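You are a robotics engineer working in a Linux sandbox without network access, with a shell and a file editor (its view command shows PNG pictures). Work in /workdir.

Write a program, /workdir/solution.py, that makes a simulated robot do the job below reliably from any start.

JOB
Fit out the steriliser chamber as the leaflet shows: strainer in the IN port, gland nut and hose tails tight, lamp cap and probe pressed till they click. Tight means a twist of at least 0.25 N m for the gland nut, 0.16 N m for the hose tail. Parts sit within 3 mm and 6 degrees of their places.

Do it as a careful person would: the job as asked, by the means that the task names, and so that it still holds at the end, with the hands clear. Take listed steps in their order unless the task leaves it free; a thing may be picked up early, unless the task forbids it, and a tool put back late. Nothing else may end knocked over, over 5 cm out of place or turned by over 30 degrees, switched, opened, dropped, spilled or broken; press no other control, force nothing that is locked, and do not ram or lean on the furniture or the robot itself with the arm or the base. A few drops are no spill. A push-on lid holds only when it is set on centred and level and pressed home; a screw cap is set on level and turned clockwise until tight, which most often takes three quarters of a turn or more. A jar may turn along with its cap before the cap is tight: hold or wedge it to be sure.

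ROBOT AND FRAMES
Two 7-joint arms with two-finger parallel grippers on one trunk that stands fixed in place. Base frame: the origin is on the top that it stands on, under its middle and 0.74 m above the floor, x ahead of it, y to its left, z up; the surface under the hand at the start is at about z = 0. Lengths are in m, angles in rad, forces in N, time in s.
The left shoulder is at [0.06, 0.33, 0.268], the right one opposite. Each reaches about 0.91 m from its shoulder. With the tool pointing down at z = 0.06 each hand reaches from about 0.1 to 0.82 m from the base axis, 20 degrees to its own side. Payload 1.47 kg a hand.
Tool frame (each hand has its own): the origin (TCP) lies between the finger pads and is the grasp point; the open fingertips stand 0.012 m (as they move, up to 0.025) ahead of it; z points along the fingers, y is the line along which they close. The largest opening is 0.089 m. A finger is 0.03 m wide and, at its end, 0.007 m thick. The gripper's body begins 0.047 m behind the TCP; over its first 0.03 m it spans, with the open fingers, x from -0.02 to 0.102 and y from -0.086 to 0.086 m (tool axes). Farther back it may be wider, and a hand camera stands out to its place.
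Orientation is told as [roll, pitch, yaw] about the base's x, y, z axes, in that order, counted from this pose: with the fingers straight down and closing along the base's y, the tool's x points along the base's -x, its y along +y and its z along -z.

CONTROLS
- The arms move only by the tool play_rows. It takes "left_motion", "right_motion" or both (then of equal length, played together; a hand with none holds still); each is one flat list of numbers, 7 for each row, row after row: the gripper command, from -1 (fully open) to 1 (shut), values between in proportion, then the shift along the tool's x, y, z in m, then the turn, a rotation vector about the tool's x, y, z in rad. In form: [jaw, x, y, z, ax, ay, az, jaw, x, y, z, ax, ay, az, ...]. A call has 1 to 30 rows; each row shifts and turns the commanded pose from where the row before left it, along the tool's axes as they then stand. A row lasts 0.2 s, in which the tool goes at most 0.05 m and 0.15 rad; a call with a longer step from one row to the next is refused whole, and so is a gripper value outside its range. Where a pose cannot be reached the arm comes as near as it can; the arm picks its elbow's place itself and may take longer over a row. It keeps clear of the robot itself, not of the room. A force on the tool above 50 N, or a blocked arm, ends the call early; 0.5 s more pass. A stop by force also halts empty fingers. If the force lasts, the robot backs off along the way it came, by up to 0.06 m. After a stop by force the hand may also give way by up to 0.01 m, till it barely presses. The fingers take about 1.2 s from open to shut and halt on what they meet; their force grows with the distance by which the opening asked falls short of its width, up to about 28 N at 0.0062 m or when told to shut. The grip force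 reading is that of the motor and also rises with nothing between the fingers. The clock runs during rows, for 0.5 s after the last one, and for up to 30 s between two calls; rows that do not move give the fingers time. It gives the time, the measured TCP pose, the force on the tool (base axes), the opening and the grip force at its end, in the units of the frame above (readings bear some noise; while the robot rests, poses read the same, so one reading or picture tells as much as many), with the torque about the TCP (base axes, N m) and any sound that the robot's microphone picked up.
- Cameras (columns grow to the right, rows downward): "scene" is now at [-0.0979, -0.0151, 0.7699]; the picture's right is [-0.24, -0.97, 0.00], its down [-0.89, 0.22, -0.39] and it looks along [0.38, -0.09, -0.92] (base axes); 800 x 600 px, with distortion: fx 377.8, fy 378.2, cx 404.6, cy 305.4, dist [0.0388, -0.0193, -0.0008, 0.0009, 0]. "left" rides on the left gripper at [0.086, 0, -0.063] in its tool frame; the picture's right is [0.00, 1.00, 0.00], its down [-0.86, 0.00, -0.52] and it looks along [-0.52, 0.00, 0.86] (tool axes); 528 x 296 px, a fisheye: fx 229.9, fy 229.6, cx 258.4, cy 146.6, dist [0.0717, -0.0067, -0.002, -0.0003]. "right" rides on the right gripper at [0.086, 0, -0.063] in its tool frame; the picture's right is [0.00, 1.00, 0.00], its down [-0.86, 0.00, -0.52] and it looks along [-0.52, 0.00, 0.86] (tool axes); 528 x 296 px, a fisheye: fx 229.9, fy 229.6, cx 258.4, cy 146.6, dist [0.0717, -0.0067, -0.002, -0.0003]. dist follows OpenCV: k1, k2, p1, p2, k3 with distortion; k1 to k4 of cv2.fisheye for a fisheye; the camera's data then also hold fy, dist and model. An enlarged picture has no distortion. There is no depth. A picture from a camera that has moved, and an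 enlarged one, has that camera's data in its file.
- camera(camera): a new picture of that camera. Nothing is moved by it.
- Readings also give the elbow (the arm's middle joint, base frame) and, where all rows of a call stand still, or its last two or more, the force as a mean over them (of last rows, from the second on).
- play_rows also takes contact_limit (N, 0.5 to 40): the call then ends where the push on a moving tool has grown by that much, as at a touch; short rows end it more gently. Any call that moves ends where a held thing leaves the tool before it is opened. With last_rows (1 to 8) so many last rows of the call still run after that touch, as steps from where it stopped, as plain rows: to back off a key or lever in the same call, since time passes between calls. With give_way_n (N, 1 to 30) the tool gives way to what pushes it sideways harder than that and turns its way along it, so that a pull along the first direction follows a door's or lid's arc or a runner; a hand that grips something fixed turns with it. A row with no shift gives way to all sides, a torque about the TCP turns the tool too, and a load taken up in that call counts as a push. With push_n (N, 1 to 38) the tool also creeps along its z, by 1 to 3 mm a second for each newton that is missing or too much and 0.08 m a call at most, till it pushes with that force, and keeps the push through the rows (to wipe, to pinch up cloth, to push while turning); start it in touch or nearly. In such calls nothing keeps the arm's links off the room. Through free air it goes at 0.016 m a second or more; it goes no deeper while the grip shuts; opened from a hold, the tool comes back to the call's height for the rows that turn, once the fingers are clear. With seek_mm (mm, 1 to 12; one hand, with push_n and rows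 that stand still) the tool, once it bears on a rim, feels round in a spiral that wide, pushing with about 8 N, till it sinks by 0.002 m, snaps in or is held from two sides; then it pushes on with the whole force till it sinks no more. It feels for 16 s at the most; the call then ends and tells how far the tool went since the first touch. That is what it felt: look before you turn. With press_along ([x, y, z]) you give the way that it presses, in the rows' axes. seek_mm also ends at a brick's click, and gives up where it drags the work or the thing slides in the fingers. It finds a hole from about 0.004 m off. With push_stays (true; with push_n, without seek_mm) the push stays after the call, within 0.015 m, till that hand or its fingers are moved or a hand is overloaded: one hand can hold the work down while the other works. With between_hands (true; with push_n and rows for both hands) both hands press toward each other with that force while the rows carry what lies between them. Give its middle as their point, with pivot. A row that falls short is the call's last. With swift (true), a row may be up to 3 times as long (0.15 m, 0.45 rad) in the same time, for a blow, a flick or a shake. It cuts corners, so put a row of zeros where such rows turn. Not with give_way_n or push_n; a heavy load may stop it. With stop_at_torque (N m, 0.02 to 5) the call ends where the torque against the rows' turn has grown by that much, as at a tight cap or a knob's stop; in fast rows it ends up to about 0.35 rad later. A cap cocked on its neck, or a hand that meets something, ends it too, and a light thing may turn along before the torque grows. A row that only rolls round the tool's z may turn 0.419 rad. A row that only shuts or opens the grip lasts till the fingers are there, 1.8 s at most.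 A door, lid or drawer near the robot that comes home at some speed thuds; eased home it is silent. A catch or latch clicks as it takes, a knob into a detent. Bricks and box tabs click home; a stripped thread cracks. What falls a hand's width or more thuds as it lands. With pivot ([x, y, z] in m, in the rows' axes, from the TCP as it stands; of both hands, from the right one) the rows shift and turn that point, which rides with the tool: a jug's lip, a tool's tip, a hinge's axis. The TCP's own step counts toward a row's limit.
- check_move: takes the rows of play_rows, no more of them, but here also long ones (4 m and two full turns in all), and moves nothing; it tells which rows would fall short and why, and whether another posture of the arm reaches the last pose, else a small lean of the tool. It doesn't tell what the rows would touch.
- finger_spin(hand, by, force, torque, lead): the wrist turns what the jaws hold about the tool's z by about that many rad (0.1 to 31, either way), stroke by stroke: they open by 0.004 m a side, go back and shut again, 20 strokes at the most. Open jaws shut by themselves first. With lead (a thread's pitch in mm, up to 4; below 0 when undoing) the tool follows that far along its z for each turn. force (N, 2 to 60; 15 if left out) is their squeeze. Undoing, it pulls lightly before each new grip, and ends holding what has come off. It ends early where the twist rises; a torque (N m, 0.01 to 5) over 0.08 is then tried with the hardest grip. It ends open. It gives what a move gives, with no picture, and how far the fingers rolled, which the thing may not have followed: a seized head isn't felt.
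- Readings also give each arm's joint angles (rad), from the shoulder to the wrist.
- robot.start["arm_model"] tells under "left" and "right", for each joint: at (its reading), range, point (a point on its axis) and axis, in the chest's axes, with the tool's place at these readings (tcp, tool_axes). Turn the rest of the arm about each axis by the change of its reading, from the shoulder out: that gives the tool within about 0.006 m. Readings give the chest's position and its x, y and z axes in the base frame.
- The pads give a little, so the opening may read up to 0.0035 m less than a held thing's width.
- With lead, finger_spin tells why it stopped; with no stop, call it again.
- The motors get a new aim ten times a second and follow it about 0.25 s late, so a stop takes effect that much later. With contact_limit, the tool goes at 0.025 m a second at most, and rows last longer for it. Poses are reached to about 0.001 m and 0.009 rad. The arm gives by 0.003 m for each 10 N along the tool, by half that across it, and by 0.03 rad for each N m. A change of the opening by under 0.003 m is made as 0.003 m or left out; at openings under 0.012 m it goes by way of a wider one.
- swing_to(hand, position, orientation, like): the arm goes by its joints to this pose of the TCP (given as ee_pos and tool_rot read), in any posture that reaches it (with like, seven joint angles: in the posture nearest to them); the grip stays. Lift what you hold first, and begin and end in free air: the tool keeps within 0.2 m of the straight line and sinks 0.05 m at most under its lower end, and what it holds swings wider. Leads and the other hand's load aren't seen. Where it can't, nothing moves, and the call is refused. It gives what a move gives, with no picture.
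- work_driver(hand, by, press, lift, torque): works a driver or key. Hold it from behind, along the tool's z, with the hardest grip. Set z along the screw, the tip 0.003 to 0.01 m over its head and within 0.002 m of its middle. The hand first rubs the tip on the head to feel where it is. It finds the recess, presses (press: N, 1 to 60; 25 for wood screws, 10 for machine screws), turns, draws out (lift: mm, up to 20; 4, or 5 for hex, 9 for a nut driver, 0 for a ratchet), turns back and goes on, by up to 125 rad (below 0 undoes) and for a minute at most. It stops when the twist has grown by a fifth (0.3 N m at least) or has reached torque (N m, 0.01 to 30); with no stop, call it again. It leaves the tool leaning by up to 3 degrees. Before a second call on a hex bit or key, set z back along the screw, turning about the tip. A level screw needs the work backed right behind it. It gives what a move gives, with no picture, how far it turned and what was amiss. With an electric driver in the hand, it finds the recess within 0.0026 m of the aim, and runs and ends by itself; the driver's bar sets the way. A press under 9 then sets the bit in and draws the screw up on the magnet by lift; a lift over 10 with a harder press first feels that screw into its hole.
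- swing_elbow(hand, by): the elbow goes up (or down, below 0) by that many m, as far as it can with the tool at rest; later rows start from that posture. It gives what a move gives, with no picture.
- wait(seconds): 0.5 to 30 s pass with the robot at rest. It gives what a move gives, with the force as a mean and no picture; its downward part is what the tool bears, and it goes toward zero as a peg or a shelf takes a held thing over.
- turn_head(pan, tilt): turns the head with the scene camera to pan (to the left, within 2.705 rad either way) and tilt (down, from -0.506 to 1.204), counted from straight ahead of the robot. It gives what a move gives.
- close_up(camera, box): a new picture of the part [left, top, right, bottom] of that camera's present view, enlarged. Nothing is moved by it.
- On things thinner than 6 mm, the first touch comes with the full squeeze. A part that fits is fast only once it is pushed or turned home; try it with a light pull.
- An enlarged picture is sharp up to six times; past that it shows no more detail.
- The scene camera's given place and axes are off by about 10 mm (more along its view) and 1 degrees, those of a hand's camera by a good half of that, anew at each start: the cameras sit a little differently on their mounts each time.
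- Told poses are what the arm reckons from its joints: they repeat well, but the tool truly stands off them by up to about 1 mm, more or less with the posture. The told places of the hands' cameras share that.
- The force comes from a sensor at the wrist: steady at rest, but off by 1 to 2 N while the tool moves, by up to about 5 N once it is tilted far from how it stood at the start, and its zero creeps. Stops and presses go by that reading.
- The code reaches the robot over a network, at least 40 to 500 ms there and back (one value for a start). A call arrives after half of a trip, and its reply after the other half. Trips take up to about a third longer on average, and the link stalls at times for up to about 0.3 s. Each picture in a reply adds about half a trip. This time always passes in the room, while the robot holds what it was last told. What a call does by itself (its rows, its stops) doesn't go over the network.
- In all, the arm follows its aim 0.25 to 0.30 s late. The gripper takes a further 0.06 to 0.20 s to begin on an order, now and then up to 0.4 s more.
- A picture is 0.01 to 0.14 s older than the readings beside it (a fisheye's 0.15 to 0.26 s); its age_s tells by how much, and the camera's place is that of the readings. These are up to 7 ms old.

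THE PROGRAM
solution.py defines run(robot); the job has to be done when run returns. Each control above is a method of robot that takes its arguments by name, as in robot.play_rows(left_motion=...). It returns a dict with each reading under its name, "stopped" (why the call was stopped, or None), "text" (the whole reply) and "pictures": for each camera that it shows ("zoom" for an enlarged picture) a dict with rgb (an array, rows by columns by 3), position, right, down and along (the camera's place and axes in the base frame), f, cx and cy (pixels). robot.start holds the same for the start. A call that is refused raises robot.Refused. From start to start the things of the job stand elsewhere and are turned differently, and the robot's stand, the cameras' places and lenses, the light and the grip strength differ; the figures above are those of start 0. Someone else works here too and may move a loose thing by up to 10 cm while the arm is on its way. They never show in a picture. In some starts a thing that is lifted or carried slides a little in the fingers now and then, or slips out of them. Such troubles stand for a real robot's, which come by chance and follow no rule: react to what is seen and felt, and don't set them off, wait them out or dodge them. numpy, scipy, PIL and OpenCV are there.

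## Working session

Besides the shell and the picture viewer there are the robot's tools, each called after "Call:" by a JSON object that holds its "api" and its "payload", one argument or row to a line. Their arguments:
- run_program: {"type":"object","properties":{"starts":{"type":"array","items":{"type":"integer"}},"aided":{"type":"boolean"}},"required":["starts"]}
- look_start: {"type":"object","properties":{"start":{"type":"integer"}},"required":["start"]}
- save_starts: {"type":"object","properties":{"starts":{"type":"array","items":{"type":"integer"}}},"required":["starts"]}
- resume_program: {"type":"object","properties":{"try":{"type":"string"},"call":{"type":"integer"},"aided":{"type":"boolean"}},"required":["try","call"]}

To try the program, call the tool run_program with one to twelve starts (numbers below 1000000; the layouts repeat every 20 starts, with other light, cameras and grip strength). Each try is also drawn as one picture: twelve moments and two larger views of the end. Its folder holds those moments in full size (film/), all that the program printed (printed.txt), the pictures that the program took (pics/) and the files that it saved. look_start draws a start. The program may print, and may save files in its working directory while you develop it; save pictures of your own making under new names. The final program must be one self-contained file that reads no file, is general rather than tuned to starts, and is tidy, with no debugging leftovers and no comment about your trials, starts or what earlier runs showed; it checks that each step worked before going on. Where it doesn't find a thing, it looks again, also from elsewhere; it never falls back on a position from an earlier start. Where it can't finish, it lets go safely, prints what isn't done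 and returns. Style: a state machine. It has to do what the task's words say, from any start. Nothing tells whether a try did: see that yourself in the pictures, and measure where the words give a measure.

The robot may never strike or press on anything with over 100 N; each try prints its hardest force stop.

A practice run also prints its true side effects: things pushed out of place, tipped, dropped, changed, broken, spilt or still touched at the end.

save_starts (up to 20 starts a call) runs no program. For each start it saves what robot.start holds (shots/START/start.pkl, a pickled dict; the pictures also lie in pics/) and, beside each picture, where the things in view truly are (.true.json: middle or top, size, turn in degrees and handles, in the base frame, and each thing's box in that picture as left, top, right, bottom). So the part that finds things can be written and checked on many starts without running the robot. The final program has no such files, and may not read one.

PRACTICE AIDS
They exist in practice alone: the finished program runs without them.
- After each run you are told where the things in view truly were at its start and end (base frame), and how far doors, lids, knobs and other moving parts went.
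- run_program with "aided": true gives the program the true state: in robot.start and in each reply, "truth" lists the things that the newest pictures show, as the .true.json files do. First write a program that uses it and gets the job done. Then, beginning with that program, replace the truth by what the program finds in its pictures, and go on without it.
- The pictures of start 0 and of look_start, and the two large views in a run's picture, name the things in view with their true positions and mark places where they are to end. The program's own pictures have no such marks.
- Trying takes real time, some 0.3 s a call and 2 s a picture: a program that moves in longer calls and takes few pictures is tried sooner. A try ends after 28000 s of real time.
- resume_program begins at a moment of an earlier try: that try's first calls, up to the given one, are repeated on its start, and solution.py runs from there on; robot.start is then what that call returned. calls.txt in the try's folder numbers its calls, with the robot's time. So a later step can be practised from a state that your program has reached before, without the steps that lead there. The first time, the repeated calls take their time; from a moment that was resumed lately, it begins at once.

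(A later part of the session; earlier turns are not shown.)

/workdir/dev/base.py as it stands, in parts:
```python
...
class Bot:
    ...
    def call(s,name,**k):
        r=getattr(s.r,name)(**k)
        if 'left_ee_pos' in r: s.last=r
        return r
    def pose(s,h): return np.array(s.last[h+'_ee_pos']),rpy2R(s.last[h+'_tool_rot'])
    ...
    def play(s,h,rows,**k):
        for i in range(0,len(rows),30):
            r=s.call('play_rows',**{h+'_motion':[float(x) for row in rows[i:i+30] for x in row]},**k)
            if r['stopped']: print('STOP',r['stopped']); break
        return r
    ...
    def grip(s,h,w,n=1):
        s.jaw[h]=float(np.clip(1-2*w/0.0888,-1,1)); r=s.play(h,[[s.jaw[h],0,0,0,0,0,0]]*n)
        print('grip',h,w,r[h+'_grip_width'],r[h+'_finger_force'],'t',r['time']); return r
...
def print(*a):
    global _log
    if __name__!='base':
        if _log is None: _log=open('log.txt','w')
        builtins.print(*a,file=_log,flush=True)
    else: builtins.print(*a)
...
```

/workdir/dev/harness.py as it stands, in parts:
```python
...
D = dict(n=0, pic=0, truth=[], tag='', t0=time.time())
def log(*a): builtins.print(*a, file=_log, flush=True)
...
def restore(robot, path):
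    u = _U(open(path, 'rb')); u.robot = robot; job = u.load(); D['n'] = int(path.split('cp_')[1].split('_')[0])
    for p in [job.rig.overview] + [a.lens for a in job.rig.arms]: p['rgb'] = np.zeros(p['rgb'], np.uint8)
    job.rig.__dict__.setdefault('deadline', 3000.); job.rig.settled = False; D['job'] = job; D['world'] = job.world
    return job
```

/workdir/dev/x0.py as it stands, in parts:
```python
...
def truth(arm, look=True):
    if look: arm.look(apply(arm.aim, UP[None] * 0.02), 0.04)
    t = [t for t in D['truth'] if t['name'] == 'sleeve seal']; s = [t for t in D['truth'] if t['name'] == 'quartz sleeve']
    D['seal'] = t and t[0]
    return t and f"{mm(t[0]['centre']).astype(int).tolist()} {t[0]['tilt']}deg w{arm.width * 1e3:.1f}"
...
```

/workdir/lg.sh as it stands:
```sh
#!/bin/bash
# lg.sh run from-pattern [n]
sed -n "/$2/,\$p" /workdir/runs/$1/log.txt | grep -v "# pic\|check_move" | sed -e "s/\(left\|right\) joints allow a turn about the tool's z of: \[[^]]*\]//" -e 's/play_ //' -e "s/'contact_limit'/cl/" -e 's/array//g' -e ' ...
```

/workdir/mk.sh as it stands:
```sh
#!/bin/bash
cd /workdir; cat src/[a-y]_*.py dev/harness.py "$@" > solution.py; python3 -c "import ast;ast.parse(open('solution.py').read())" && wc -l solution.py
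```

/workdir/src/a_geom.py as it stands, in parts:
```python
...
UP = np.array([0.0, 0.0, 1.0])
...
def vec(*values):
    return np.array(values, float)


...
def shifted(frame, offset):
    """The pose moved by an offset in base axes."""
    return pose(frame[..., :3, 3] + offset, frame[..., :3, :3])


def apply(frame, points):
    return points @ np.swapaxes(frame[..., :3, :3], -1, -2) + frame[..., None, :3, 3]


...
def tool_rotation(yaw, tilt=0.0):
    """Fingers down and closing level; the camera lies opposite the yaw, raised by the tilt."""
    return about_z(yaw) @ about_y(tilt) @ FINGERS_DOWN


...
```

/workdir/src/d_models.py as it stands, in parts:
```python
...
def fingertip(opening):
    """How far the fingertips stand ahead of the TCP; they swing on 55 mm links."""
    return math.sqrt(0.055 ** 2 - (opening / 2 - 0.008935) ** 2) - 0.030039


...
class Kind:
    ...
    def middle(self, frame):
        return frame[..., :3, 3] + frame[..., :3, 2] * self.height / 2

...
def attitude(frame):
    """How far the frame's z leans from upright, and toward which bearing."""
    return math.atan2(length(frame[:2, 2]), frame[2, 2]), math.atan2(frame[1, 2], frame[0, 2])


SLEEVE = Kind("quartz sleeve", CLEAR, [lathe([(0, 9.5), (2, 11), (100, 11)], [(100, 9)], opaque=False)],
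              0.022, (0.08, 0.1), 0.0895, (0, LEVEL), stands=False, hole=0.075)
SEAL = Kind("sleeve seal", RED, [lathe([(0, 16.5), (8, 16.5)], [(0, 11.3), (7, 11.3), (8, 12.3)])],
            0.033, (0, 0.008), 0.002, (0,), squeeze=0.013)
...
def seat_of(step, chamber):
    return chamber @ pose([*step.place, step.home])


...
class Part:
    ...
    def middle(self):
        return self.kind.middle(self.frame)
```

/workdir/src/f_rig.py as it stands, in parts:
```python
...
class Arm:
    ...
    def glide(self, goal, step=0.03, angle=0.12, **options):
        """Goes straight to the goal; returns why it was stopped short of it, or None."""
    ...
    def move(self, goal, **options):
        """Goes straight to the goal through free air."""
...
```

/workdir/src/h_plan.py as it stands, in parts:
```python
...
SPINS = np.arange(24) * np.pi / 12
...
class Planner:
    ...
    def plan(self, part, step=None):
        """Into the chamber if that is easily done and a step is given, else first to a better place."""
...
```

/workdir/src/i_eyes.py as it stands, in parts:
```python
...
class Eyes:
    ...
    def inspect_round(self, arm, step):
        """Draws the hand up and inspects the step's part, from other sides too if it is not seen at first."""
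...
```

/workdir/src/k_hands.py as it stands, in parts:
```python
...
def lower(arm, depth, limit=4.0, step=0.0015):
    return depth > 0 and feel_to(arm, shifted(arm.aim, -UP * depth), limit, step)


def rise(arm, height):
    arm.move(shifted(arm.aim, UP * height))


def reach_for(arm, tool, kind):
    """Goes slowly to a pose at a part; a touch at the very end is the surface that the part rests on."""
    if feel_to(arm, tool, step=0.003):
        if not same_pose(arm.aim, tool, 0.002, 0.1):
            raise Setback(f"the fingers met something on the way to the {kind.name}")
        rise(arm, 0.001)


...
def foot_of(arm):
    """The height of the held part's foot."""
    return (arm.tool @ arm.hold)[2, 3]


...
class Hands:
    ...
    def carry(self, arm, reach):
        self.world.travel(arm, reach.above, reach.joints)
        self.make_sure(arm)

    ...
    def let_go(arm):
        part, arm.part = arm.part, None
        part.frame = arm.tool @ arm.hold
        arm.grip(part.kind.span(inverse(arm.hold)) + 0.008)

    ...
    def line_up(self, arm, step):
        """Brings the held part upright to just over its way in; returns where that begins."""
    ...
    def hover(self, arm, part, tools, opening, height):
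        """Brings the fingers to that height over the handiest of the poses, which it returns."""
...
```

```bash
cd /workdir; ./lg.sh 042_start8 "INSPECT" 34 250 | cut -c1-250
```

```text
INSPECT sleeve seal 0.59 0.92 (([-1.1,-0.5, 8.7]),([ 30.,-120.])) true ([0.369,-0.122,0.117],np.float64(8.0),29)
 # 115 218.3 r (1,[0.0,0.0,0.0],[0.0,0.0,0.0]) p [369.4,-121.5,168.5] [-0.002,0.004,2.616] F [-0.1,-0.1,-0.1] T [0.01,-0.03,0.01] w 0.0 15.2 
 # 116 220.7 swing r p [369.2,-120.1,165.9] [-0.002,0.002,-2.386] F [-0.2,-0.1,0.1] T [0.0,-0.03,0.02] w 0.0 15.4 
 # 117 221.6 r (1,[0.0,0.0,10.0],[0.0,0.0,0.0]) p [369.3,-120.0,155.8] [-0.002,0.002,-2.387] F [-0.1,0.0,-0.2] T [-0.01,-0.02,0.01] w 0.0 15.0 
 # 118 222.5 r (1,[-1.9,0.6,0.0],[0.0,0.0,0.0]) p [368.5,-122.0,156.3] [-0.002,0.003,-2.387] F [-0.3,0.0,-0.1] T [-0.02,-0.06,0.01] w 0.0 15.5 
 # 119 224.7 r (7,[0.0,0.0,6.0],[0.0,0.0,0.0]) {cl: 2} p [369.2,-121.2,152.2] [-0.002,0.003,-2.387] F [-0.2,0.2,0.8] T [0.02,-0.07,0.01] w 0.0 15.1 | stopped in row 7 (right hand): TOUCH
TOUCHED 128.0 expected 128.8 drag 9.4
 # 120 228.2 r (14,[9.0,-2.8,0.0],[0.0,0.0,0.0]) {'push_n': 3} p [372.9,-113.9,150.0] [0.0,0.003,-2.387] F [0.1,-0.6,2.8] T [0.02,-0.08,0.0] w 0.0 22.0 
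 # 123 230.8 r (1,[0.0,0.0,-8.0],[0.0,0.0,0.0]) p [372.4,-114.7,156.6] [-0.002,0.002,-2.387] F [-0.1,0.0,-0.2] T [-0.01,-0.02,0.0] w 0.0 15.1 
 # 124 231.8 r (1,[0.0,0.0,-10.0],[0.0,0.0,0.0]) p [372.4,-114.6,167.3] [-0.002,0.003,-2.387] F [0.1,-0.2,-0.2] T [0.01,0.0,0.02] w 0.0 14.7 
INSPECT sleeve seal 0.62 0.91 (([-0.2,-1. , 8.6]),([ 20.,172.])) true ([0.369,-0.12,0.118],np.float64(9.0),19)
 # 128 235.9 r (5,[-5.9,3.8,4.0],[-0.0,-0.0,0.59]) p [369.7,-120.6,163.4] [-0.002,0.002,-2.981] F [-0.3,0.1,-0.1] T [-0.02,-0.05,0.01] w 0.0 15.3 
 # 129 237.0 r (1,[0.0,0.0,10.0],[0.0,0.0,0.0]) p [369.1,-120.7,152.8] [0.0,-0.002,-2.979] F [0.0,-0.1,0.0] T [0.0,-0.01,0.01] w 0.0 15.3 
 # 130 237.9 r (1,[-1.9,-0.6,0.0],[0.0,0.0,0.0]) p [367.3,-119.5,153.3] [0.0,0.0,-2.978] F [0.0,0.0,0.1] T [-0.01,-0.01,0.01] w 0.0 15.3 
 # 131 239.7 r (7,[0.0,0.0,6.0],[0.0,0.0,0.0]) {cl: 2} p [367.9,-120.3,151.0] [0.0,-0.002,-2.979] F [0.0,0.1,-0.2] T [-0.04,-0.01,0.01] w 0.0 15.5 | stopped in row 5 (right hand): TOUCH
TOUCHED 126.8 expected 126.8 drag 6.2
 # 132 242.2 r (9,[5.9,1.8,0.0],[0.0,0.0,0.0]) {'push_n': 3} p [373.9,-120.3,142.3] [-0.002,-0.004,-2.979] F [-2.4,0.4,4.6] T [-0.01,0.11,0.0] w 0.0 21.8 
 # 135 244.6 r (1,[-0.0,-0.0,-8.0],[0.0,0.0,0.0]) p [373.8,-120.8,148.7] [0.0,0.0,-2.979] F [0.0,-0.1,-0.1] T [0.0,-0.01,0.01] w 0.0 15.1 
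 # 136 245.7 r (2,[-0.1,-0.0,-17.7],[0.0,0.0,0.0]) p [374.1,-121.0,166.2] [0.0,0.0,-2.979] F [0.0,0.1,-0.4] T [-0.04,-0.02,0.01] w 0.0 15.0 
INSPECT sleeve seal 0.64 0.85 (([ 0.5,-0.6, 0.1]),([ 1.,-141.])) true ([0.37,-0.12,0.109],np.float64(0.0),0)
PRINT 0 [369,-122,117] 29deg w41.3 (tip125.8 [369,-119,124] 9deg w0.0) [369,-120,118] 19deg w0.0 (tip118.1 [371,-121,109] 0deg w0.0) [370,-120,109] 0deg w0.0
 # 139 249.7 r (1,[0.0,0.0,0.0],[0.0,0.0,0.0]) p [374.2,-121.0,165.9] [0.0,-0.002,-2.979] F [0.0,0.0,-0.3] T [-0.01,-0.01,0.01] w 0.0406 0.0 
 # 140 253.0 r (13,[-4.1,-0.7,36.4],[0.0,0.0,0.0]) {cl: 4.0} p [369.8,-120.4,129.1] [0.0,-0.002,-2.978] F [0.2,-0.1,-0.1] T [0.0,0.02,0.01] w 0.0406 0.0 
 # 141 254.8 r (1,[0.0,0.0,0.0],[0.0,0.0,0.0]) p [370.1,-120.5,129.3] [0.0,-0.002,-2.979] F [0.2,-0.3,0.1] T [0.02,0.0,0.01] w 0.0323 16.3 
 # 142 257.2 r (8,[-0.2,-0.2,-30.5],[0.0,-0.0,0.0]) p [369.6,-120.6,160.4] [0.0,0.0,-2.979] F [0.1,0.0,-0.4] T [-0.02,0.0,0.0] w 0.0301 8.7 
 # 143 257.8 r (1,[0.0,0.0,0.0],[0.0,0.0,0.0]) p [369.9,-120.4,160.4] [-0.002,0.002,-2.979] F [-0.1,-0.1,0.4] T [-0.01,-0.04,0.01] w 0.0381 0.6 | stopped in row 1 (right hand): the held thing left the tool; the commanded pose is now the measured one
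 # 144 258.7 r (1,[-0.3,-0.2,0.8],[0.0,-0.01,0.0]) p [369.9,-120.3,160.2] [-0.002,0.0,-2.979] F [0.0,0.0,-0.2] T [-0.01,-0.01,0.0] w 0.0282 0.1 
 # 145 259.6 r (1,[0.0,0.0,0.0],[0.0,0.0,0.0]) p [369.9,-120.3,160.1] [-0.002,0.0,-2.979] F [-0.1,-0.1,-0.2] T [0.0,-0.03,0.0] w 0.0282 0.0 
 relift [369,-124,118] 35deg w28.2 [{'name': 'quartz sleeve','centre': [0.37,-0.12,0.068],'size': [0.022,0.022,0.1],'yaw': -179.0,'tilt': 0,'foot_top_z': [0.018,0.118]}]
PRINT relift [369,-124,118] 35deg w28.2 [{'name': 'quartz sleeve','centre': [0.37,-0.12,0.068],'size': [0.022,0.022,0.1],'yaw': -179.0,'tilt': 0,'foot_top_z': [0.018,0.118]}]
```

```bash
cd /workdir && cat > dev/x1.py <<'EOF'
def ease_on(self, arm, step, part):
    lean, bearing = attitude(part.frame)
    high_side, rim = -vec(math.cos(bearing), math.sin(bearing), 0), apply(arm.chamber, UP[None] * step.entry)[0]
    yaws = bearing + np.add.outer([0, np.pi], [0, -0.3, 0.3]).ravel() if lean > 0.1 else SPINS
    top = part.middle[2] + 0.0165 * math.sin(lean) + 0.004 * math.cos(lean) - rim[2]
    tools = pose(rim + UP * (fingertip(0) + 0.001), [tool_rotation(yaw) for yaw in yaws])
    over_rim = self.hover(arm, part, tools, 0.0, max(top, 0) + 0.002)
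    if part.middle[2] > rim[2] - 0.005:
        drag = 0.0278 * (1 - math.cos(lean)) + 0.008 * math.sin(lean) + 0.0012
        arm.move(shifted(arm.aim, -0.002 * high_side))
        lower(arm, 0.006, 2, 0.001)
        turns = np.arange(18) * 0.7
        circles = np.outer(np.minimum(turns / 4, 1) * 0.0014, [1, 1, 0]) * np.c_[np.sin(turns), np.cos(turns), turns]
        path = np.vstack([np.outer(np.linspace(0, drag, 11), high_side), drag * high_side + circles[1:]])
        arm.play([np.r_[shift @ arm.aim[:3, :3], 0, 0, 0] for shift in np.diff(path, axis=0)], push_n=3)
        arm.aim = arm.tool
        D['wiped'] = f"tip{(arm.tool[2, 3] - fingertip(0)) * 1e3:.1f}"
        rise(arm, 0.008)
def push_down(self, arm, step, part):
    opening = SLEEVE.width + 0.003
    rim = apply(arm.chamber, UP[None] * step.entry)[0]
    arm.grip(opening)
    arm.move(pose(rim + UP * (0.012 + fingertip(opening)), arm.aim[:3, :3]))
    lower(arm, arm.aim[2, 3] - fingertip(opening) - step.home - SEAL.height + 0.001, 5, 0.001)
    rise(arm, 0.02)
def relift(job):
    arm, step, part, hands = job.arm, job.step, job.part, job.hands
    seat = seat_of(step, arm.chamber)
    tool = pose(seat[:3, 3] + UP * (0.002 + fingertip(0.03)), arm.aim[:3, :3])
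    arm.grip(0.041); arm.move(shifted(tool, UP * 0.025)); reach_for(arm, tool, SEAL)
    arm.grip(0.028)
    arm.glide(shifted(tool, UP * 0.017), step=0.004); arm.rig.call('wait', seconds=2); log('   relift', truth(arm))
    arm.grip(0.045)
def run(robot):
    job = restore(robot, '/workdir/runs/032_start8/cp_102_insert.pkl')
    arm, step, part, hands, eyes = job.arm, job.step, job.part, job.hands, job.eyes
    hands.carry(arm, job.plan.put)
    mouth = hands.line_up(arm, step)
    lower(arm, foot_of(arm) - mouth[2] + 0.0005, 2.5, 0.0007)
    hands.let_go(arm)
    for trial in range(14):
        out = []
        for k in range(5):
            part.frame = eyes.inspect_round(arm, step); out.append(truth(arm, False).split(' w')[0].replace(' ', ''))
            if part.frame is None: print(trial, out); return
            if part.frame[2, 3] < step.home + 0.0025 and attitude(part.frame)[0] < 0.1: break
            if k < 4:
                if part.middle[2] > 0.1158: ease_on(hands, arm, step, part); out.append('(' + D['wiped'] + ')')
                else: push_down(hands, arm, step, part); out.append('push')
        print(trial, ' '.join(out))
        if D['seal']['centre'][2] > 0.1105: return
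        relift(job)
EOF
./mk.sh dev/x0.py dev/x1.py
```

```text
2614 solution.py
```

```bash
cd /workdir; ls; ls runs | tail -20; cat mk.sh; cat dev/x1.py; wc -l src/*.py
```

```text
dev
last.sh
lg.sh
lg2.sh
mk.sh
pics
runs
shots
solution.py
src
st.sh
start0
032_start11
032_start12
032_start13
032_start14
032_start15
032_start16
032_start5
032_start6
032_start8
032_start9
033_start8
034_start8
035_start8
036_start8
037_start8
038_start8
039_start8
040_start8
041_start8
042_start8
#!/bin/bash
cd /workdir; cat src/[a-y]_*.py dev/harness.py "$@" > solution.py; python3 -c "import ast;ast.parse(open('solution.py').read())" && wc -l solution.py
def ease_on(self, arm, step, part):
    lean, bearing = attitude(part.frame)
    high_side, rim = -vec(math.cos(bearing), math.sin(bearing), 0), apply(arm.chamber, UP[None] * step.entry)[0]
    yaws = bearing + np.add.outer([0, np.pi], [0, -0.3, 0.3]).ravel() if lean > 0.1 else SPINS
    top = part.middle[2] + 0.0165 * math.sin(lean) + 0.004 * math.cos(lean) - rim[2]
    tools = pose(rim + UP * (fingertip(0) + 0.001), [tool_rotation(yaw) for yaw in yaws])
    over_rim = self.hover(arm, part, tools, 0.0, max(top, 0) + 0.002)
    if part.middle[2] > rim[2] - 0.005:
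        drag = 0.0278 * (1 - math.cos(lean)) + 0.008 * math.sin(lean) + 0.0012
        arm.move(shifted(arm.aim, -0.002 * high_side))
        lower(arm, 0.006, 2, 0.001)
        turns = np.arange(18) * 0.7
        circles = np.outer(np.minimum(turns / 4, 1) * 0.0014, [1, 1, 0]) * np.c_[np.sin(turns), np.cos(turns), turns]
        path = np.vstack([np.outer(np.linspace(0, drag, 11), high_side), drag * high_side + circles[1:]])
        arm.play([np.r_[shift @ arm.aim[:3, :3], 0, 0, 0] for shift in np.diff(path, axis=0)], push_n=3)
        arm.aim = arm.tool
        D['wiped'] = f"tip{(arm.tool[2, 3] - fingertip(0)) * 1e3:.1f}"
        rise(arm, 0.008)
def push_down(self, arm, step, part):
    opening = SLEEVE.width + 0.003
    rim = apply(arm.chamber, UP[None] * step.entry)[0]
    arm.grip(opening)
    arm.move(pose(rim + UP * (0.012 + fingertip(opening)), arm.aim[:3, :3]))
    lower(arm, arm.aim[2, 3] - fingertip(opening) - step.home - SEAL.height + 0.001, 5, 0.001)
    rise(arm, 0.02)
def relift(job):
    arm, step, part, hands = job.arm, job.step, job.part, job.hands
    seat = seat_of(step, arm.chamber)
    tool = pose(seat[:3, 3] + UP * (0.002 + fingertip(0.03)), arm.aim[:3, :3])
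    arm.grip(0.041); arm.move(shifted(tool, UP * 0.025)); reach_for(arm, tool, SEAL)
    arm.grip(0.028)
    arm.glide(shifted(tool, UP * 0.017), step=0.004); arm.rig.call('wait', seconds=2); log('   relift', truth(arm))
    arm.grip(0.045)
def run(robot):
    job = restore(robot, '/workdir/runs/032_start8/cp_102_insert.pkl')
    arm, step, part, hands, eyes = job.arm, job.step, job.part, job.hands, job.eyes
    hands.carry(arm, job.plan.put)
    mouth = hands.line_up(arm, step)
    lower(arm, foot_of(arm) - mouth[2] + 0.0005, 2.5, 0.0007)
    hands.let_go(arm)
    for trial in range(14):
        out = []
        for k in range(5):
            part.frame = eyes.inspect_round(arm, step); out.append(truth(arm, False).split(' w')[0].replace(' ', ''))
            if part.frame is None: print(trial, out); return
            if part.frame[2, 3] < step.home + 0.0025 and attitude(part.frame)[0] < 0.1: break
            if k < 4:
                if part.middle[2] > 0.1158: ease_on(hands, arm, step, part); out.append('(' + D['wiped'] + ')')
                else: push_down(hands, arm, step, part); out.append('push')
        print(trial, ' '.join(out))
        if D['seal']['centre'][2] > 0.1105: return
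        relift(job)
    83 src/a_geom.py
    58 src/b_kin.py
   150 src/c_shapes.py
   209 src/d_models.py
   226 src/e_vision.py
   203 src/f_rig.py
   202 src/g_world.py
   294 src/h_plan.py
   249 src/i_eyes.py
   197 src/j_scout.py
   318 src/k_hands.py
   222 src/l_job.py
  2411 total
```

```bash
cd /workdir; tail -30 solution.py | head -5; cat src/a_geom.py src/b_kin.py src/c_shapes.py src/d_models.py
```

```text
    arm.move(pose(rim + UP * (0.012 + fingertip(opening)), arm.aim[:3, :3]))
    lower(arm, arm.aim[2, 3] - fingertip(opening) - step.home - SEAL.height + 0.001, 5, 0.001)
    rise(arm, 0.02)
def relift(job):
    arm, step, part, hands = job.arm, job.step, job.part, job.hands
"""Fit out the steriliser chamber as its leaflet shows."""
import copy
import enum
import functools
import math
from dataclasses import dataclass, field

import cv2
import numpy as np
from scipy import ndimage
from scipy.sparse.csgraph import dijkstra
from scipy.spatial import KDTree
from scipy.spatial.transform import Rotation

HANDS = ("left", "right")
SIDE = {"left": 1.0, "right": -1.0}
UP = np.array([0.0, 0.0, 1.0])
FINGERS_DOWN = np.diag([-1.0, 1.0, -1.0])


# ---------------------------------------------------------------- geometry

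def vec(*values):
    return np.array(values, float)


def length(v):
    return np.linalg.norm(v, axis=-1)


def unit(v):
    return v / (length(v)[..., None] + 1e-12)


def wrap(angle):
    return (angle + np.pi) % (2 * np.pi) - np.pi


def turn(rotvec):
    return Rotation.from_rotvec(rotvec).as_matrix()


def rotvec_of(matrix):
    return Rotation.from_matrix(matrix).as_rotvec()


def about_z(angle):
    return turn(np.multiply.outer(angle, UP))


def about_y(angle):
    return turn(np.multiply.outer(angle, vec(0, 1, 0)))


def pose(position, rotation=None):
    """A 4 x 4 pose, or a stack of them."""
    rotation = np.eye(3) if rotation is None else np.asarray(rotation)
    position = np.asarray(position, float)
    out = np.zeros(np.broadcast_shapes(position.shape[:-1], rotation.shape[:-2]) + (4, 4))
    out[..., :3, :3], out[..., :3, 3], out[..., 3, 3] = rotation, position, 1.0
    return out


def shifted(frame, offset):
    """The pose moved by an offset in base axes."""
    return pose(frame[..., :3, 3] + offset, frame[..., :3, :3])


def apply(frame, points):
    return points @ np.swapaxes(frame[..., :3, :3], -1, -2) + frame[..., None, :3, 3]


def inverse(frame):
    return np.linalg.inv(frame)


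def tool_rotation(yaw, tilt=0.0):
    """Fingers down and closing level; the camera lies opposite the yaw, raised by the tilt."""
    return about_z(yaw) @ about_y(tilt) @ FINGERS_DOWN


def grid(*axes):
    return np.stack(np.meshgrid(*axes, indexing="ij"), -1).reshape(-1, len(axes))


# ---------------------------------------------------------------- arm model

class Chain:
    """Forward and inverse kinematics of one arm, for many poses at once."""

    def __init__(self, hand, start):
        model = start["arm_model"][hand]
        chest = pose(start["chest position"], np.array(start["chest axes"]).T)
        self.side = SIDE[hand]
        self.at = np.array(model["at"])
        self.low, self.high = np.array(model["range"]).T
        self.points = apply(chest, np.array(model["point"]))
        self.axes = unit(np.array(model["axis"]) @ chest[:3, :3].T)
        self.tool = chest @ pose(model["tcp"], turn(rotvec_of(np.array(model["tool_axes"]).T)))
        self.shoulder = self.points[0]

    def forward(self, q):
        """Tool poses, joint points and joint axes for rows of joint angles."""
        q = np.atleast_2d(q)
        frame = np.tile(np.eye(4), (len(q), 1, 1))
        points, axes = np.empty((2, len(q), 7, 3))
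        for j, (point, axis) in enumerate(zip(self.points, self.axes)):
            points[:, j] = frame[:, :3, :3] @ point + frame[:, :3, 3]
            axes[:, j] = frame[:, :3, :3] @ axis
            rotation = turn(np.outer(q[:, j] - self.at[j], axis))
            frame = frame @ pose(point - rotation @ point, rotation)
        return frame @ self.tool, points, axes

    def natural(self, goals):
        """A rough posture with the elbow up, to start the search from."""
        wrist = goals[:, :3, 3] - 0.2 * goals[:, :3, 2] - self.shoulder
        q = np.tile(vec(0, -0.4, 0, 2.1, 0, 1.2, 0), (len(goals), 1))
        q[:, 0] = -self.side * np.arctan2(wrist[:, 1], wrist[:, 0])
        reached, _, axes = self.forward(q)
        error = rotvec_of(goals[:, :3, :3] @ np.swapaxes(reached[:, :3, :3], 1, 2))
        q[:, 6] = (error * axes[:, 6]).sum(1)
        return q

    def solve(self, goals, seed=None):
        """Joint angles for the poses, and how far they stay from the limits (below 0: no solution)."""
        goals = goals.reshape(-1, 4, 4)
        free = seed is None
        q = self.natural(goals) if free else np.array(np.broadcast_to(seed, (len(goals), 7)))
        weight = vec(1, 1, 0.0 if free else 1, 1, 1, 1, 1)
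        for _ in range(30 if free else 12):
            reached, points, axes = self.forward(q)
            error = np.hstack([goals[:, :3, 3] - reached[:, :3, 3],
                               0.3 * rotvec_of(goals[:, :3, :3] @ np.swapaxes(reached[:, :3, :3], 1, 2))])
            jac = np.concatenate([np.cross(axes, reached[:, None, :3, 3] - points), 0.3 * axes], 2) * weight[:, None]
            gram = np.swapaxes(jac, 1, 2) @ jac + 1e-4 * np.eye(6)
            step = (jac @ np.linalg.solve(gram, error[..., None]))[..., 0]
            q += step * np.minimum(1, 0.4 / (np.abs(step).max(1, keepdims=True) + 1e-9))
            if free:
                q[:, 6] = wrap(q[:, 6])
        margin = np.minimum(q - self.low, self.high - q).min(1)
        return q, np.where(length(error) < 0.001, margin, -1.0)


# ---------------------------------------------------------------- shapes

@dataclass
class Box:
    frame: np.ndarray
    half: np.ndarray
    opaque = True

    def at(self, frame):
        return Box(frame @ self.frame, self.half)

    def local(self, points):
        return (points - self.frame[:3, 3]) @ self.frame[:3, :3]

    def distance(self, points):
        over = np.abs(self.local(points)) - self.half
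        return length(np.maximum(over, 0)) + np.minimum(over.max(-1), 0)

    def blocks(self, points, ways, first, last):
        """Which rays from the points run through it, between the first and the last distance."""
        ends = (vec(-1, 1)[:, None, None] * (self.half - 0.0002) - self.local(points)) / (ways @ self.frame[:3, :3] + 1e-12)
        return np.maximum(ends.min(0).max(1), first) < np.minimum(ends.max(0).min(1), last)

    def edges(self, eye, spacing):
        """Points on the edges and the edges' directions there."""
        points, tangents = [], []
        for axis in range(3):
            count = int(2 * self.half[axis] / spacing) + 1
            spans = [vec(-h, h) for h in self.half]
            spans[axis] = ((np.arange(count) + 0.5) / count * 2 - 1) * self.half[axis]
            points.append(grid(*spans))
            tangents.append(np.tile(np.eye(3)[axis], (4 * count, 1)))
        return apply(self.frame, np.vstack(points)), np.vstack(tangents) @ self.frame[:3, :3].T

    def skin(self, spacing):
        """Points all over the surface."""
        points = grid(*[np.linspace(-h, h, int(np.ceil(2 * h / spacing)) + 1) for h in self.half])
        return apply(self.frame, points[(np.abs(points) > self.half - 1e-6).any(1)])


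@dataclass
class Round:
    """A body of revolution about its z axis; outside and bore are rows of (height, radius)."""
    frame: np.ndarray
    outside: np.ndarray
    bore: np.ndarray
    opaque: bool = True

    @property
    def half(self):
        return vec(self.outside[:, 1].max(), self.outside[:, 1].max(), self.outside[-1, 0])

    def at(self, frame):
        return Round(frame @ self.frame, self.outside, self.bore, self.opaque)

    def local(self, points):
        points = (points - self.frame[:3, 3]) @ self.frame[:3, :3]
        return np.hypot(points[..., 0], points[..., 1]), points[..., 2]

    def distance(self, points):
        radius, height = self.local(points)
        out, over = radius - self.half[0], np.abs(height) - self.half[2]
        return np.hypot(np.maximum(out, 0), np.maximum(over, 0)) + np.minimum(np.maximum(out, over), 0)

    def blocks(self, points, ways, first, last):
        """Which rays from the points run through it, between the first and the last distance."""
        steps = first[:, None] + np.outer(np.maximum(last - first, 0), np.linspace(0, 1, 40) ** 1.5)
        radius, height = self.local(points[:, None] + steps[..., None] * ways[:, None])
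        inside = (np.abs(height) < self.half[2] - 0.0002) & (radius < np.interp(height, *self.outside.T) - 0.0002)
        if len(self.bore):
            inside &= radius > np.interp(height, *self.bore.T, left=-1, right=-1) + 0.0002
        return inside.any(1)

    def edges(self, eye, spacing):
        """Points on the rims and on the outline seen from the eye, and their directions."""
        eye = (eye - self.frame[:3, 3]) @ self.frame[:3, :3]
        points, tangents = [], []
        for height, radius in np.vstack([self.outside, self.bore]):
            angle = np.linspace(0, 2 * np.pi, int(2 * np.pi * radius / spacing) + 4, endpoint=False)
            points.append(np.c_[radius * np.cos(angle), radius * np.sin(angle), np.full(len(angle), height)])
            tangents.append(np.c_[-np.sin(angle), np.cos(angle), 0 * angle])
        for (z0, r0), (z1, r1) in zip(self.outside[:-1], self.outside[1:]):
            grazing = (r0 + (r1 - r0) * (eye[2] - z0) / (z1 - z0)) / (math.hypot(eye[0], eye[1]) + 1e-9)
            if abs(grazing) < 1:
                count = int((z1 - z0) / spacing) + 1
                share = (np.arange(count)[:, None] + 0.5) / count
                for angle in math.atan2(eye[1], eye[0]) + vec(-1, 1) * math.acos(grazing):
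                    low, high = (vec(r * math.cos(angle), r * math.sin(angle), z) for z, r in ((z0, r0), (z1, r1)))
                    points.append(low + share * (high - low))
                    tangents.append(np.tile(unit(high - low), (count, 1)))
        return apply(self.frame, np.vstack(points)), np.vstack(tangents) @ self.frame[:3, :3].T

    def skin(self, spacing):
        """Points all over the outer surface."""
        heights = np.linspace(-self.half[2], self.half[2], int(2 * self.half[2] / spacing) + 2)
        height, angle = grid(heights, np.arange(12) * np.pi / 6).T
        radius = np.interp(height, *self.outside.T)
        return apply(self.frame, np.c_[radius * np.cos(angle), radius * np.sin(angle), height])


def box(x, y, z):
    """A box from its spans in mm."""
    spans = np.array([x, y, z], float) / 1000
    return Box(pose(spans.mean(1)), np.abs(spans[:, 1] - spans[:, 0]) / 2)


def lathe(outside, bore=(), at=(0, 0), opaque=True):
    """An upright body of revolution from (height, radius) pairs in mm."""
    middle = vec((outside[0][0] + outside[-1][0]) / 2, 0)
    rows = [(np.reshape(pairs, (-1, 2)) - middle) / 1000 for pairs in (outside, bore)]
    return Round(pose(vec(*at, middle[0]) / 1000), *rows, opaque)


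def rod(start, end, radius):
    """A cylinder between two points, in m."""
    along = np.subtract(end, start)
    half = length(along) / 2
    return Round(pose(start + along / 2, frame_along(along)), np.array([[-half, radius], [half, radius]]), np.zeros((0, 2)))


def frame_along(axis):
    """The least turn that lays z along the axis."""
    normal = np.cross(UP, unit(axis))
    if length(normal) < 1e-9:
        return np.eye(3) if axis[2] > 0 else FINGERS_DOWN
    return turn(unit(normal) * math.acos(unit(axis)[2]))


def placed(solids, frame):
    return [solid.at(frame) for solid in solids]


def hidden(points, eye, solids):
    """Which points lie behind one of the solids, seen from the eye."""
    ways = eye - points
    far, ways = length(ways), unit(ways)
    covered = np.zeros(len(points), bool)
    for solid in solids:
        if not solid.opaque:
            continue
        size = length(solid.half)
        towards = solid.frame[:3, 3] - points
        nearest = (towards * ways).sum(1)
        near = ~covered & (length(towards - nearest[:, None] * ways) < size) & (nearest > -size) & (nearest < far + size)
        if near.any():
            covered[near] = solid.blocks(points[near], ways[near], np.maximum(nearest[near] - size, 0.0006),
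                                         np.minimum(nearest[near] + size, far[near] - 0.005))
    return covered


# ---------------------------------------------------------------- the robot's and the job's things

FULL_OPENING = 0.0888
CAMERA_TILT = math.radians(31.1)
CAMERA_MOUNT = pose([0.086, 0, -0.063], about_y(-CAMERA_TILT) @ about_z(np.pi / 2))


def fingertip(opening):
    """How far the fingertips stand ahead of the TCP; they swing on 55 mm links."""
    return math.sqrt(0.055 ** 2 - (opening / 2 - 0.008935) ** 2) - 0.030039


def finger_solids(opening):
    """Pad, plate and rib of both fingers."""
    half, tip = 500 * opening + 0.1, 1000 * fingertip(opening) - 0.2
    return [box((-wide, wide), (side * (half + inner), side * (half + outer)), (tip - 50, tip - short))
            for side in (-1, 1)
            for wide, inner, outer, short in ((14, 0, 1.8, 0.8), (15.2, 1.8, 7, 0), (8, 7, 14, 11.7))]


def hand_solids(opening):
    """Knuckles, body and wrist."""
    half, tip = 500 * opening, 1000 * fingertip(opening)
    wide = max(half + 44, 62)
    return [*(box((-15, 15), (side * (half + 3), side * (half + 32)), (tip - 60, tip - 37)) for side in (-1, 1)),
            box((-14, 14), (-wide, wide), (-72, -28)), box((-22, 22), (-52, 52), (-85, -47)),
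            box((-37, 37), (-52, 52), (-155, -80)), box((-57, -33), (-22, 22), (-122, -82)),
            lathe([(-190, 40), (-155, 40)])]


CAMERA_SOLIDS = [box((74, 110), (-15, 15), (-104, -60)), box((35, 80), (-15, 15), (-130, -92))]
ARM_FOOT = [lathe([(0, 65), (12, 65)]), lathe([(12, 50), (150, 50)]), lathe([(150, 90), (330, 90)]),
            box((-115, -40), (-30, 30), (0, 60))]
MAST = [lathe([(0, 53), (52, 53)]), lathe([(52, 42), (85, 42)]), box((-95, 73), (-31, 31), (82, 102)),
        rod(vec(0, 0, 0.1), vec(-0.2, 0, 0.75), 0.027)]

NECK, IN_PORT, OUT_PORT, PROBE_PORT = (0, 0), (0, 0.080), (0, -0.080), (-0.058, 0)


def threaded_port(y, foot, top):
    return [lathe([(foot, 11.1), (top - 11.6, 11.1)], at=(0, y)),
            lathe([(top - 11.6, 9.9), (top, 9.6)], [(top - 30, 6.7), (top - 0.7, 6.7), (top, 7.5)], at=(0, y))]


CHAMBER = [box((-85, 50), (-115, 115), (0, 9)), lathe([(9, 32.4), (13, 32.4)]), lathe([(13, 24.9), (93, 24.9)]),
           lathe([(93, 16.5), (105, 16.3)], [(60, 11.75), (103.9, 11.75), (105, 13)]),
           *threaded_port(80, 9, 56), *threaded_port(-80, 49, 90),
           lathe([(9, 8.9), (55, 8.9)], [(20, 3.6), (53.6, 3.6), (55, 5)], at=(-58, 0)),
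           rod(vec(0, 0.02, 0.020), vec(0, 0.075, 0.020), 0.007), rod(vec(0, -0.02, 0.060), vec(0, -0.075, 0.060), 0.007),
           rod(vec(-0.02, 0, 0.0285), vec(-0.055, 0, 0.0285), 0.0035)]
LEAFLET = [Box(pose([-0.019, 0, 0.1315], about_y(0.52)), vec(0.002, 0.21, 0.1525))]
BLOCK = [box((-100, 100), (-28, 28), (0, 28))]
CARTON = [box((-75, 75), (-65, 65), (0, 115))]
LEVEL = np.pi / 2

# Colours are ranges of red against blue, of green against both, and of brightness, told from the chamber's white plate.
MAT = ((-0.5, -0.18), (-0.04, 0.03), (-2.0, -0.1))
BROWN = ((0.4, 0.75), (0.0, 0.1), (-1.4, -0.3))
CLEAR = ((-0.35, 0.4), (-0.03, 0.07), (-1.2, -0.3))
RED = ((0.7, 1.4), (-0.7, -0.42), (-2.0, -0.4))
BLUE = ((-1.45, -0.78), (-0.07, 0.08), (-2.0, -0.3))
PURPLE = ((-0.25, 0.1), (-0.16, -0.08), (-1.0, -0.1))
BLACK = ((-0.05, 0.04), (-0.03, 0.02), (-2.4, -0.85))
GREEN = ((-0.45, -0.04), (0.14, 0.6), (-2.0, -0.5))
GREY = ((-0.15, -0.085), (-0.03, 0.0), (-1.5, -0.5))
YELLOW = ((0.75, 1.8), (0.27, 0.7), (-1.3, 0.0))


@dataclass(eq=False)
class Kind:
    """A kind of part. Its frame lies under its middle as it stands in the chamber, with z up."""
    name: str
    colour: tuple
    solids: list
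    width: float        # across the place where it is gripped
    zone: tuple         # heights between which it may be gripped
    tip: float          # height of the fingertips in a grip from above
    leans: tuple        # angles from upright at which it can come to rest
    stands: bool = True
    squeeze: float = 0.009
    hole: float = 0.0   # how far from the middle of the block its hole lies

    @property
    def height(self):
        return max(solid.frame[2, 3] + solid.half[2] for solid in self.solids)

    @property
    def radius(self):
        return max(solid.half[0] for solid in self.solids)

    def core(self):
        """Points within its coloured body; a thin pin is bare metal."""
        return np.vstack([solid.frame[:3, 3] * 0.15 + solid.skin(0.005) * 0.85 for solid in self.solids if solid.half[0] > 0.003])

    def waist(self):
        """Points on its axis, one to the millimetre, wherever it is as wide as at its grip."""
        points = np.outer(np.arange(0, self.height, 0.001), UP)
        radii = [np.interp(solid.local(points)[1], *solid.outside.T, left=0, right=0) for solid in self.solids]
        return points[np.max(radii, 0) > self.width / 2 - 0.0008]

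    def span(self, grasp):
        """Its width between the pads, with the tool at this pose in its frame."""
        return self.height if abs(grasp[2, 1]) > 0.7 else self.width

    def lowest(self, frame):
        """The height of its lowest point at a pose."""
        heights, radii = np.vstack([solid.outside + [solid.frame[2, 3], 0] for solid in self.solids]).T
        return frame[2, 3] + (heights * frame[2, 2] - radii * length(frame[2, :2])).min()

    def middle(self, frame):
        return frame[..., :3, 3] + frame[..., :3, 2] * self.height / 2

    def resting(self, place, lean=0.0, bearing=0.0):
        """Its pose on a level surface, with its middle over the place and its top leaning toward the bearing."""
        bearing = bearing if math.sin(lean) > 0.1 else 0.0
        frame = pose(place, about_z(bearing) @ about_y(lean) @ about_z(np.pi)) @ pose(-UP * self.height / 2)
        return shifted(frame, UP * (place[2] - self.lowest(frame)))

    def rests(self, place, leans=None, bearings=None):
        """Its poses of rest over the place; by default all of them."""
        if bearings is None:
            bearings = np.linspace(0, 2 * np.pi, max(24, int(self.height / 0.003)), endpoint=False)
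        return [self.resting(place, lean, bearing) for lean in leans or self.leans
                for bearing in (bearings if math.sin(lean) > 0.1 else [0])]

    def settled(self, frame, floor=0.0):
        """The pose of rest that is nearest to the frame."""
        lean, bearing = attitude(frame)
        return self.resting([*self.middle(frame)[:2], floor], min(self.leans, key=lambda rest: abs(rest - lean)), bearing)


def attitude(frame):
    """How far the frame's z leans from upright, and toward which bearing."""
    return math.atan2(length(frame[:2, 2]), frame[2, 2]), math.atan2(frame[1, 2], frame[0, 2])


SLEEVE = Kind("quartz sleeve", CLEAR, [lathe([(0, 9.5), (2, 11), (100, 11)], [(100, 9)], opaque=False)],
              0.022, (0.08, 0.1), 0.0895, (0, LEVEL), stands=False, hole=0.075)
SEAL = Kind("sleeve seal", RED, [lathe([(0, 16.5), (8, 16.5)], [(0, 11.3), (7, 11.3), (8, 12.3)])],
            0.033, (0, 0.008), 0.002, (0,), squeeze=0.013)
NUT = Kind("gland nut", BLUE, [lathe([(0, 24.6), (20, 24.6), (22, 23.8)], [(0, 11.6), (21.3, 11.6), (22, 12.4)])],
           0.050, (0, 0.022), 0.004, (0, LEVEL, np.pi))
LAMP = Kind("purple lamp", PURPLE, [lathe([(0, 6.3), (1.3, 7.5), (98, 7.5), (117, 7.5), (118.4, 6.2)], [(118.4, 3.1)])],
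            0.015, (0.1, 0.118), 0.105, (0, LEVEL), stands=False, hole=0.020)
CAP = Kind("lamp cap", BLACK, [lathe([(0, 14), (27.5, 14), (31, 10)], [(0, 11.3), (12, 11.3)])], 0.028, (0.002, 0.027), 0.008, (0, LEVEL, np.pi))
STRAINER = Kind("inlet strainer", GREEN, [lathe([(0, 5), (1, 6), (5, 6), (27, 6), (31, 6), (32, 5)])], 0.012, (0.018, 0.032), 0.021, (0, LEVEL))
TAIL = Kind("hose tail", GREY, [lathe([(0, 16), (19, 16)], [(0, 10.5), (12, 10.5)]), lathe([(19, 15.3), (23.5, 5.8)]),
                                lathe([(23.5, 6), (39.6, 6.35), (46, 5.4)], [(30, 4.45), (46, 4.45)])],
            0.032, (0, 0.019), 0.003, (0, LEVEL, 1.945))
PROBE = Kind("temperature probe", YELLOW, [lathe([(0, 1.7), (2, 2.95), (21, 2.95)]), lathe([(21, 9.4), (41.2, 9.4), (45, 7)])],
             0.019, (0.022, 0.043), 0.028, (LEVEL, 1.25, np.pi), stands=False)


@dataclass
class Step:
    """One step of the leaflet; the heights are those of the part's foot."""
    name: str
    kind: Kind
    place: tuple        # in the chamber's frame
    entry: float        # where it first meets the chamber
    inside: float       # below this it is past the rim
    deep: float         # how far the fingers take it
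    home: float         # where it ends
    press: bool = False
    torque: float = 0.0
    pitch: float = 0.0


STEPS = [Step("quartz sleeve in the neck", SLEEVE, NECK, 0.105, 0.095, 0.018, 0.018),
         Step("seal over the sleeve", SEAL, NECK, 0.118, 0.118, 0.112, 0.105),
         Step("gland nut tight", NUT, NECK, 0.118, 0.1045, 0.097, 0.097, torque=0.37, pitch=0.002),
         Step("lamp in the sleeve", LAMP, NECK, 0.119, 0.105, 0.022, 0.022),
         Step("lamp cap clicked on", CAP, NECK, 0.141, 0.132, 0.118, 0.118, press=True),
         Step("strainer in the IN port", STRAINER, IN_PORT, 0.056, 0.048, 0.0365, 0.034),
         Step("hose tail tight on IN", TAIL, IN_PORT, 0.066, 0.0545, 0.048, 0.048, torque=0.26, pitch=0.0015),
         Step("hose tail tight on OUT", TAIL, OUT_PORT, 0.090, 0.0885, 0.082, 0.082, torque=0.26, pitch=0.0015),
         Step("probe clicked in", PROBE, PROBE_PORT, 0.055, 0.051, 0.038, 0.034, press=True)]


def seat_of(step, chamber):
    return chamber @ pose([*step.place, step.home])


@dataclass(eq=False)
class Part:
    kind: Kind
    frame: np.ndarray = None
    fitted: bool = False
    moves: int = 0      # how often it was set down on the table

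    @property
    def upright(self):
        return self.frame[2, 2] > 0.7

    @property
    def inverted(self):
        return self.frame[2, 2] < -0.7

    @property
    def in_block(self):
        return self.upright and self.kind.hole > 0

    @property
    def middle(self):
        return self.kind.middle(self.frame)
```

Call:
{"api": "resume_program", "payload": {
  "try": "032_start8",
  "call": 102,
  "aided": true
}}

```text
start 8: the program ran to its end; ended at 752 s after 358 calls; force stops 0; side effects: none; picture: runs/043_start8/film.png
truly, at the start (base frame, m): quartz sleeve middle [0.36, 0.262, 0.056], turned -83.0 degrees; sleeve seal middle [0.169, -0.3, 0.004], turned 54.0 degrees; purple lamp middle [0.367, 0.208, 0.065], turned -83.0 degrees; inlet strainer middle [0.221, -0.093, 0.016], turned 134.0 degrees; gland nut middle [0.117, -0.209, 0.011], turned -179.0 degrees; lamp cap middle [0.379, -0.461, 0.016], turned 150.0 degrees; hose tail middle [0.434, -0.31, 0.016], turned -58.0 degrees; hose tail middle [0.344, -0.573, 0.016], turned 80.0 degrees; temperature probe middle [0.239, 0.08, 0.01], turned 111.0 degrees; lamp block middle [0.369, 0.188, 0.014], turned -83.0 degrees; leaflet middle [0.618, -0.114, 0.133], turned -89.0 degrees
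truly, at the end (base frame, m): quartz sleeve middle [0.37, -0.12, 0.068], turned 177.0 degrees; sleeve seal middle [0.371, -0.12, 0.109], turned -3.0 degrees; purple lamp middle [0.367, 0.208, 0.065], turned -83.0 degrees; inlet strainer middle [0.221, -0.093, 0.016], turned 134.0 degrees; gland nut middle [0.117, -0.209, 0.011], turned -179.0 degrees; lamp cap middle [0.379, -0.461, 0.016], turned 150.0 degrees; hose tail middle [0.434, -0.31, 0.016], turned -58.0 degrees; hose tail middle [0.344, -0.573, 0.016], turned 80.0 degrees; temperature probe middle [0.239, 0.08, 0.01], turned 111.0 degrees; leaflet middle [0.618, -0.114, 0.133], turned -89.0 degrees; lamp block middle [0.369, 0.188, 0.014], turned -83.0 degrees
0 [372,-119,117]33deg (tip118.1) [370,-120,114]14deg push [370,-119,109]0deg
1 [370,-118,117]32deg (tip117.9) [370,-120,109]0deg
2 [371,-120,109]0deg
3 [369,-120,109]0deg
4 [371,-120,117]27deg (tip118.2) [370,-120,109]0deg
5 [371,-117,117]32deg (tip126.2) [371,-118,117]24deg push [371,-118,117]26deg (tip118.1) [370,-120,109]0deg
6 [368,-119,117]27deg push [369,-120,117]27deg (tip118.2) [370,-120,109]0deg
7 [372,-121,117]32deg (tip117.9) [370,-120,109]0deg
8 [373,-121,118]37deg (tip125.8) [373,-122,118]35deg (tip125.5) [369,-119,117]28deg (tip118.0) [370,-120,109]0deg
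9 [370,-120,109]0deg
10 [371,-119,117]26deg (tip118.1) [370,-120,109]0deg
11 [368,-119,117]27deg push [368,-119,117]27deg push [369,-120,117]26deg push [370,-120,116]20deg push [372,-121,109]0deg
12 [368,-119,117]32deg (tip117.9) [370,-120,109]0deg
13 [369,-121,116]20deg (tip117.9) [370,-121,109]0deg
```

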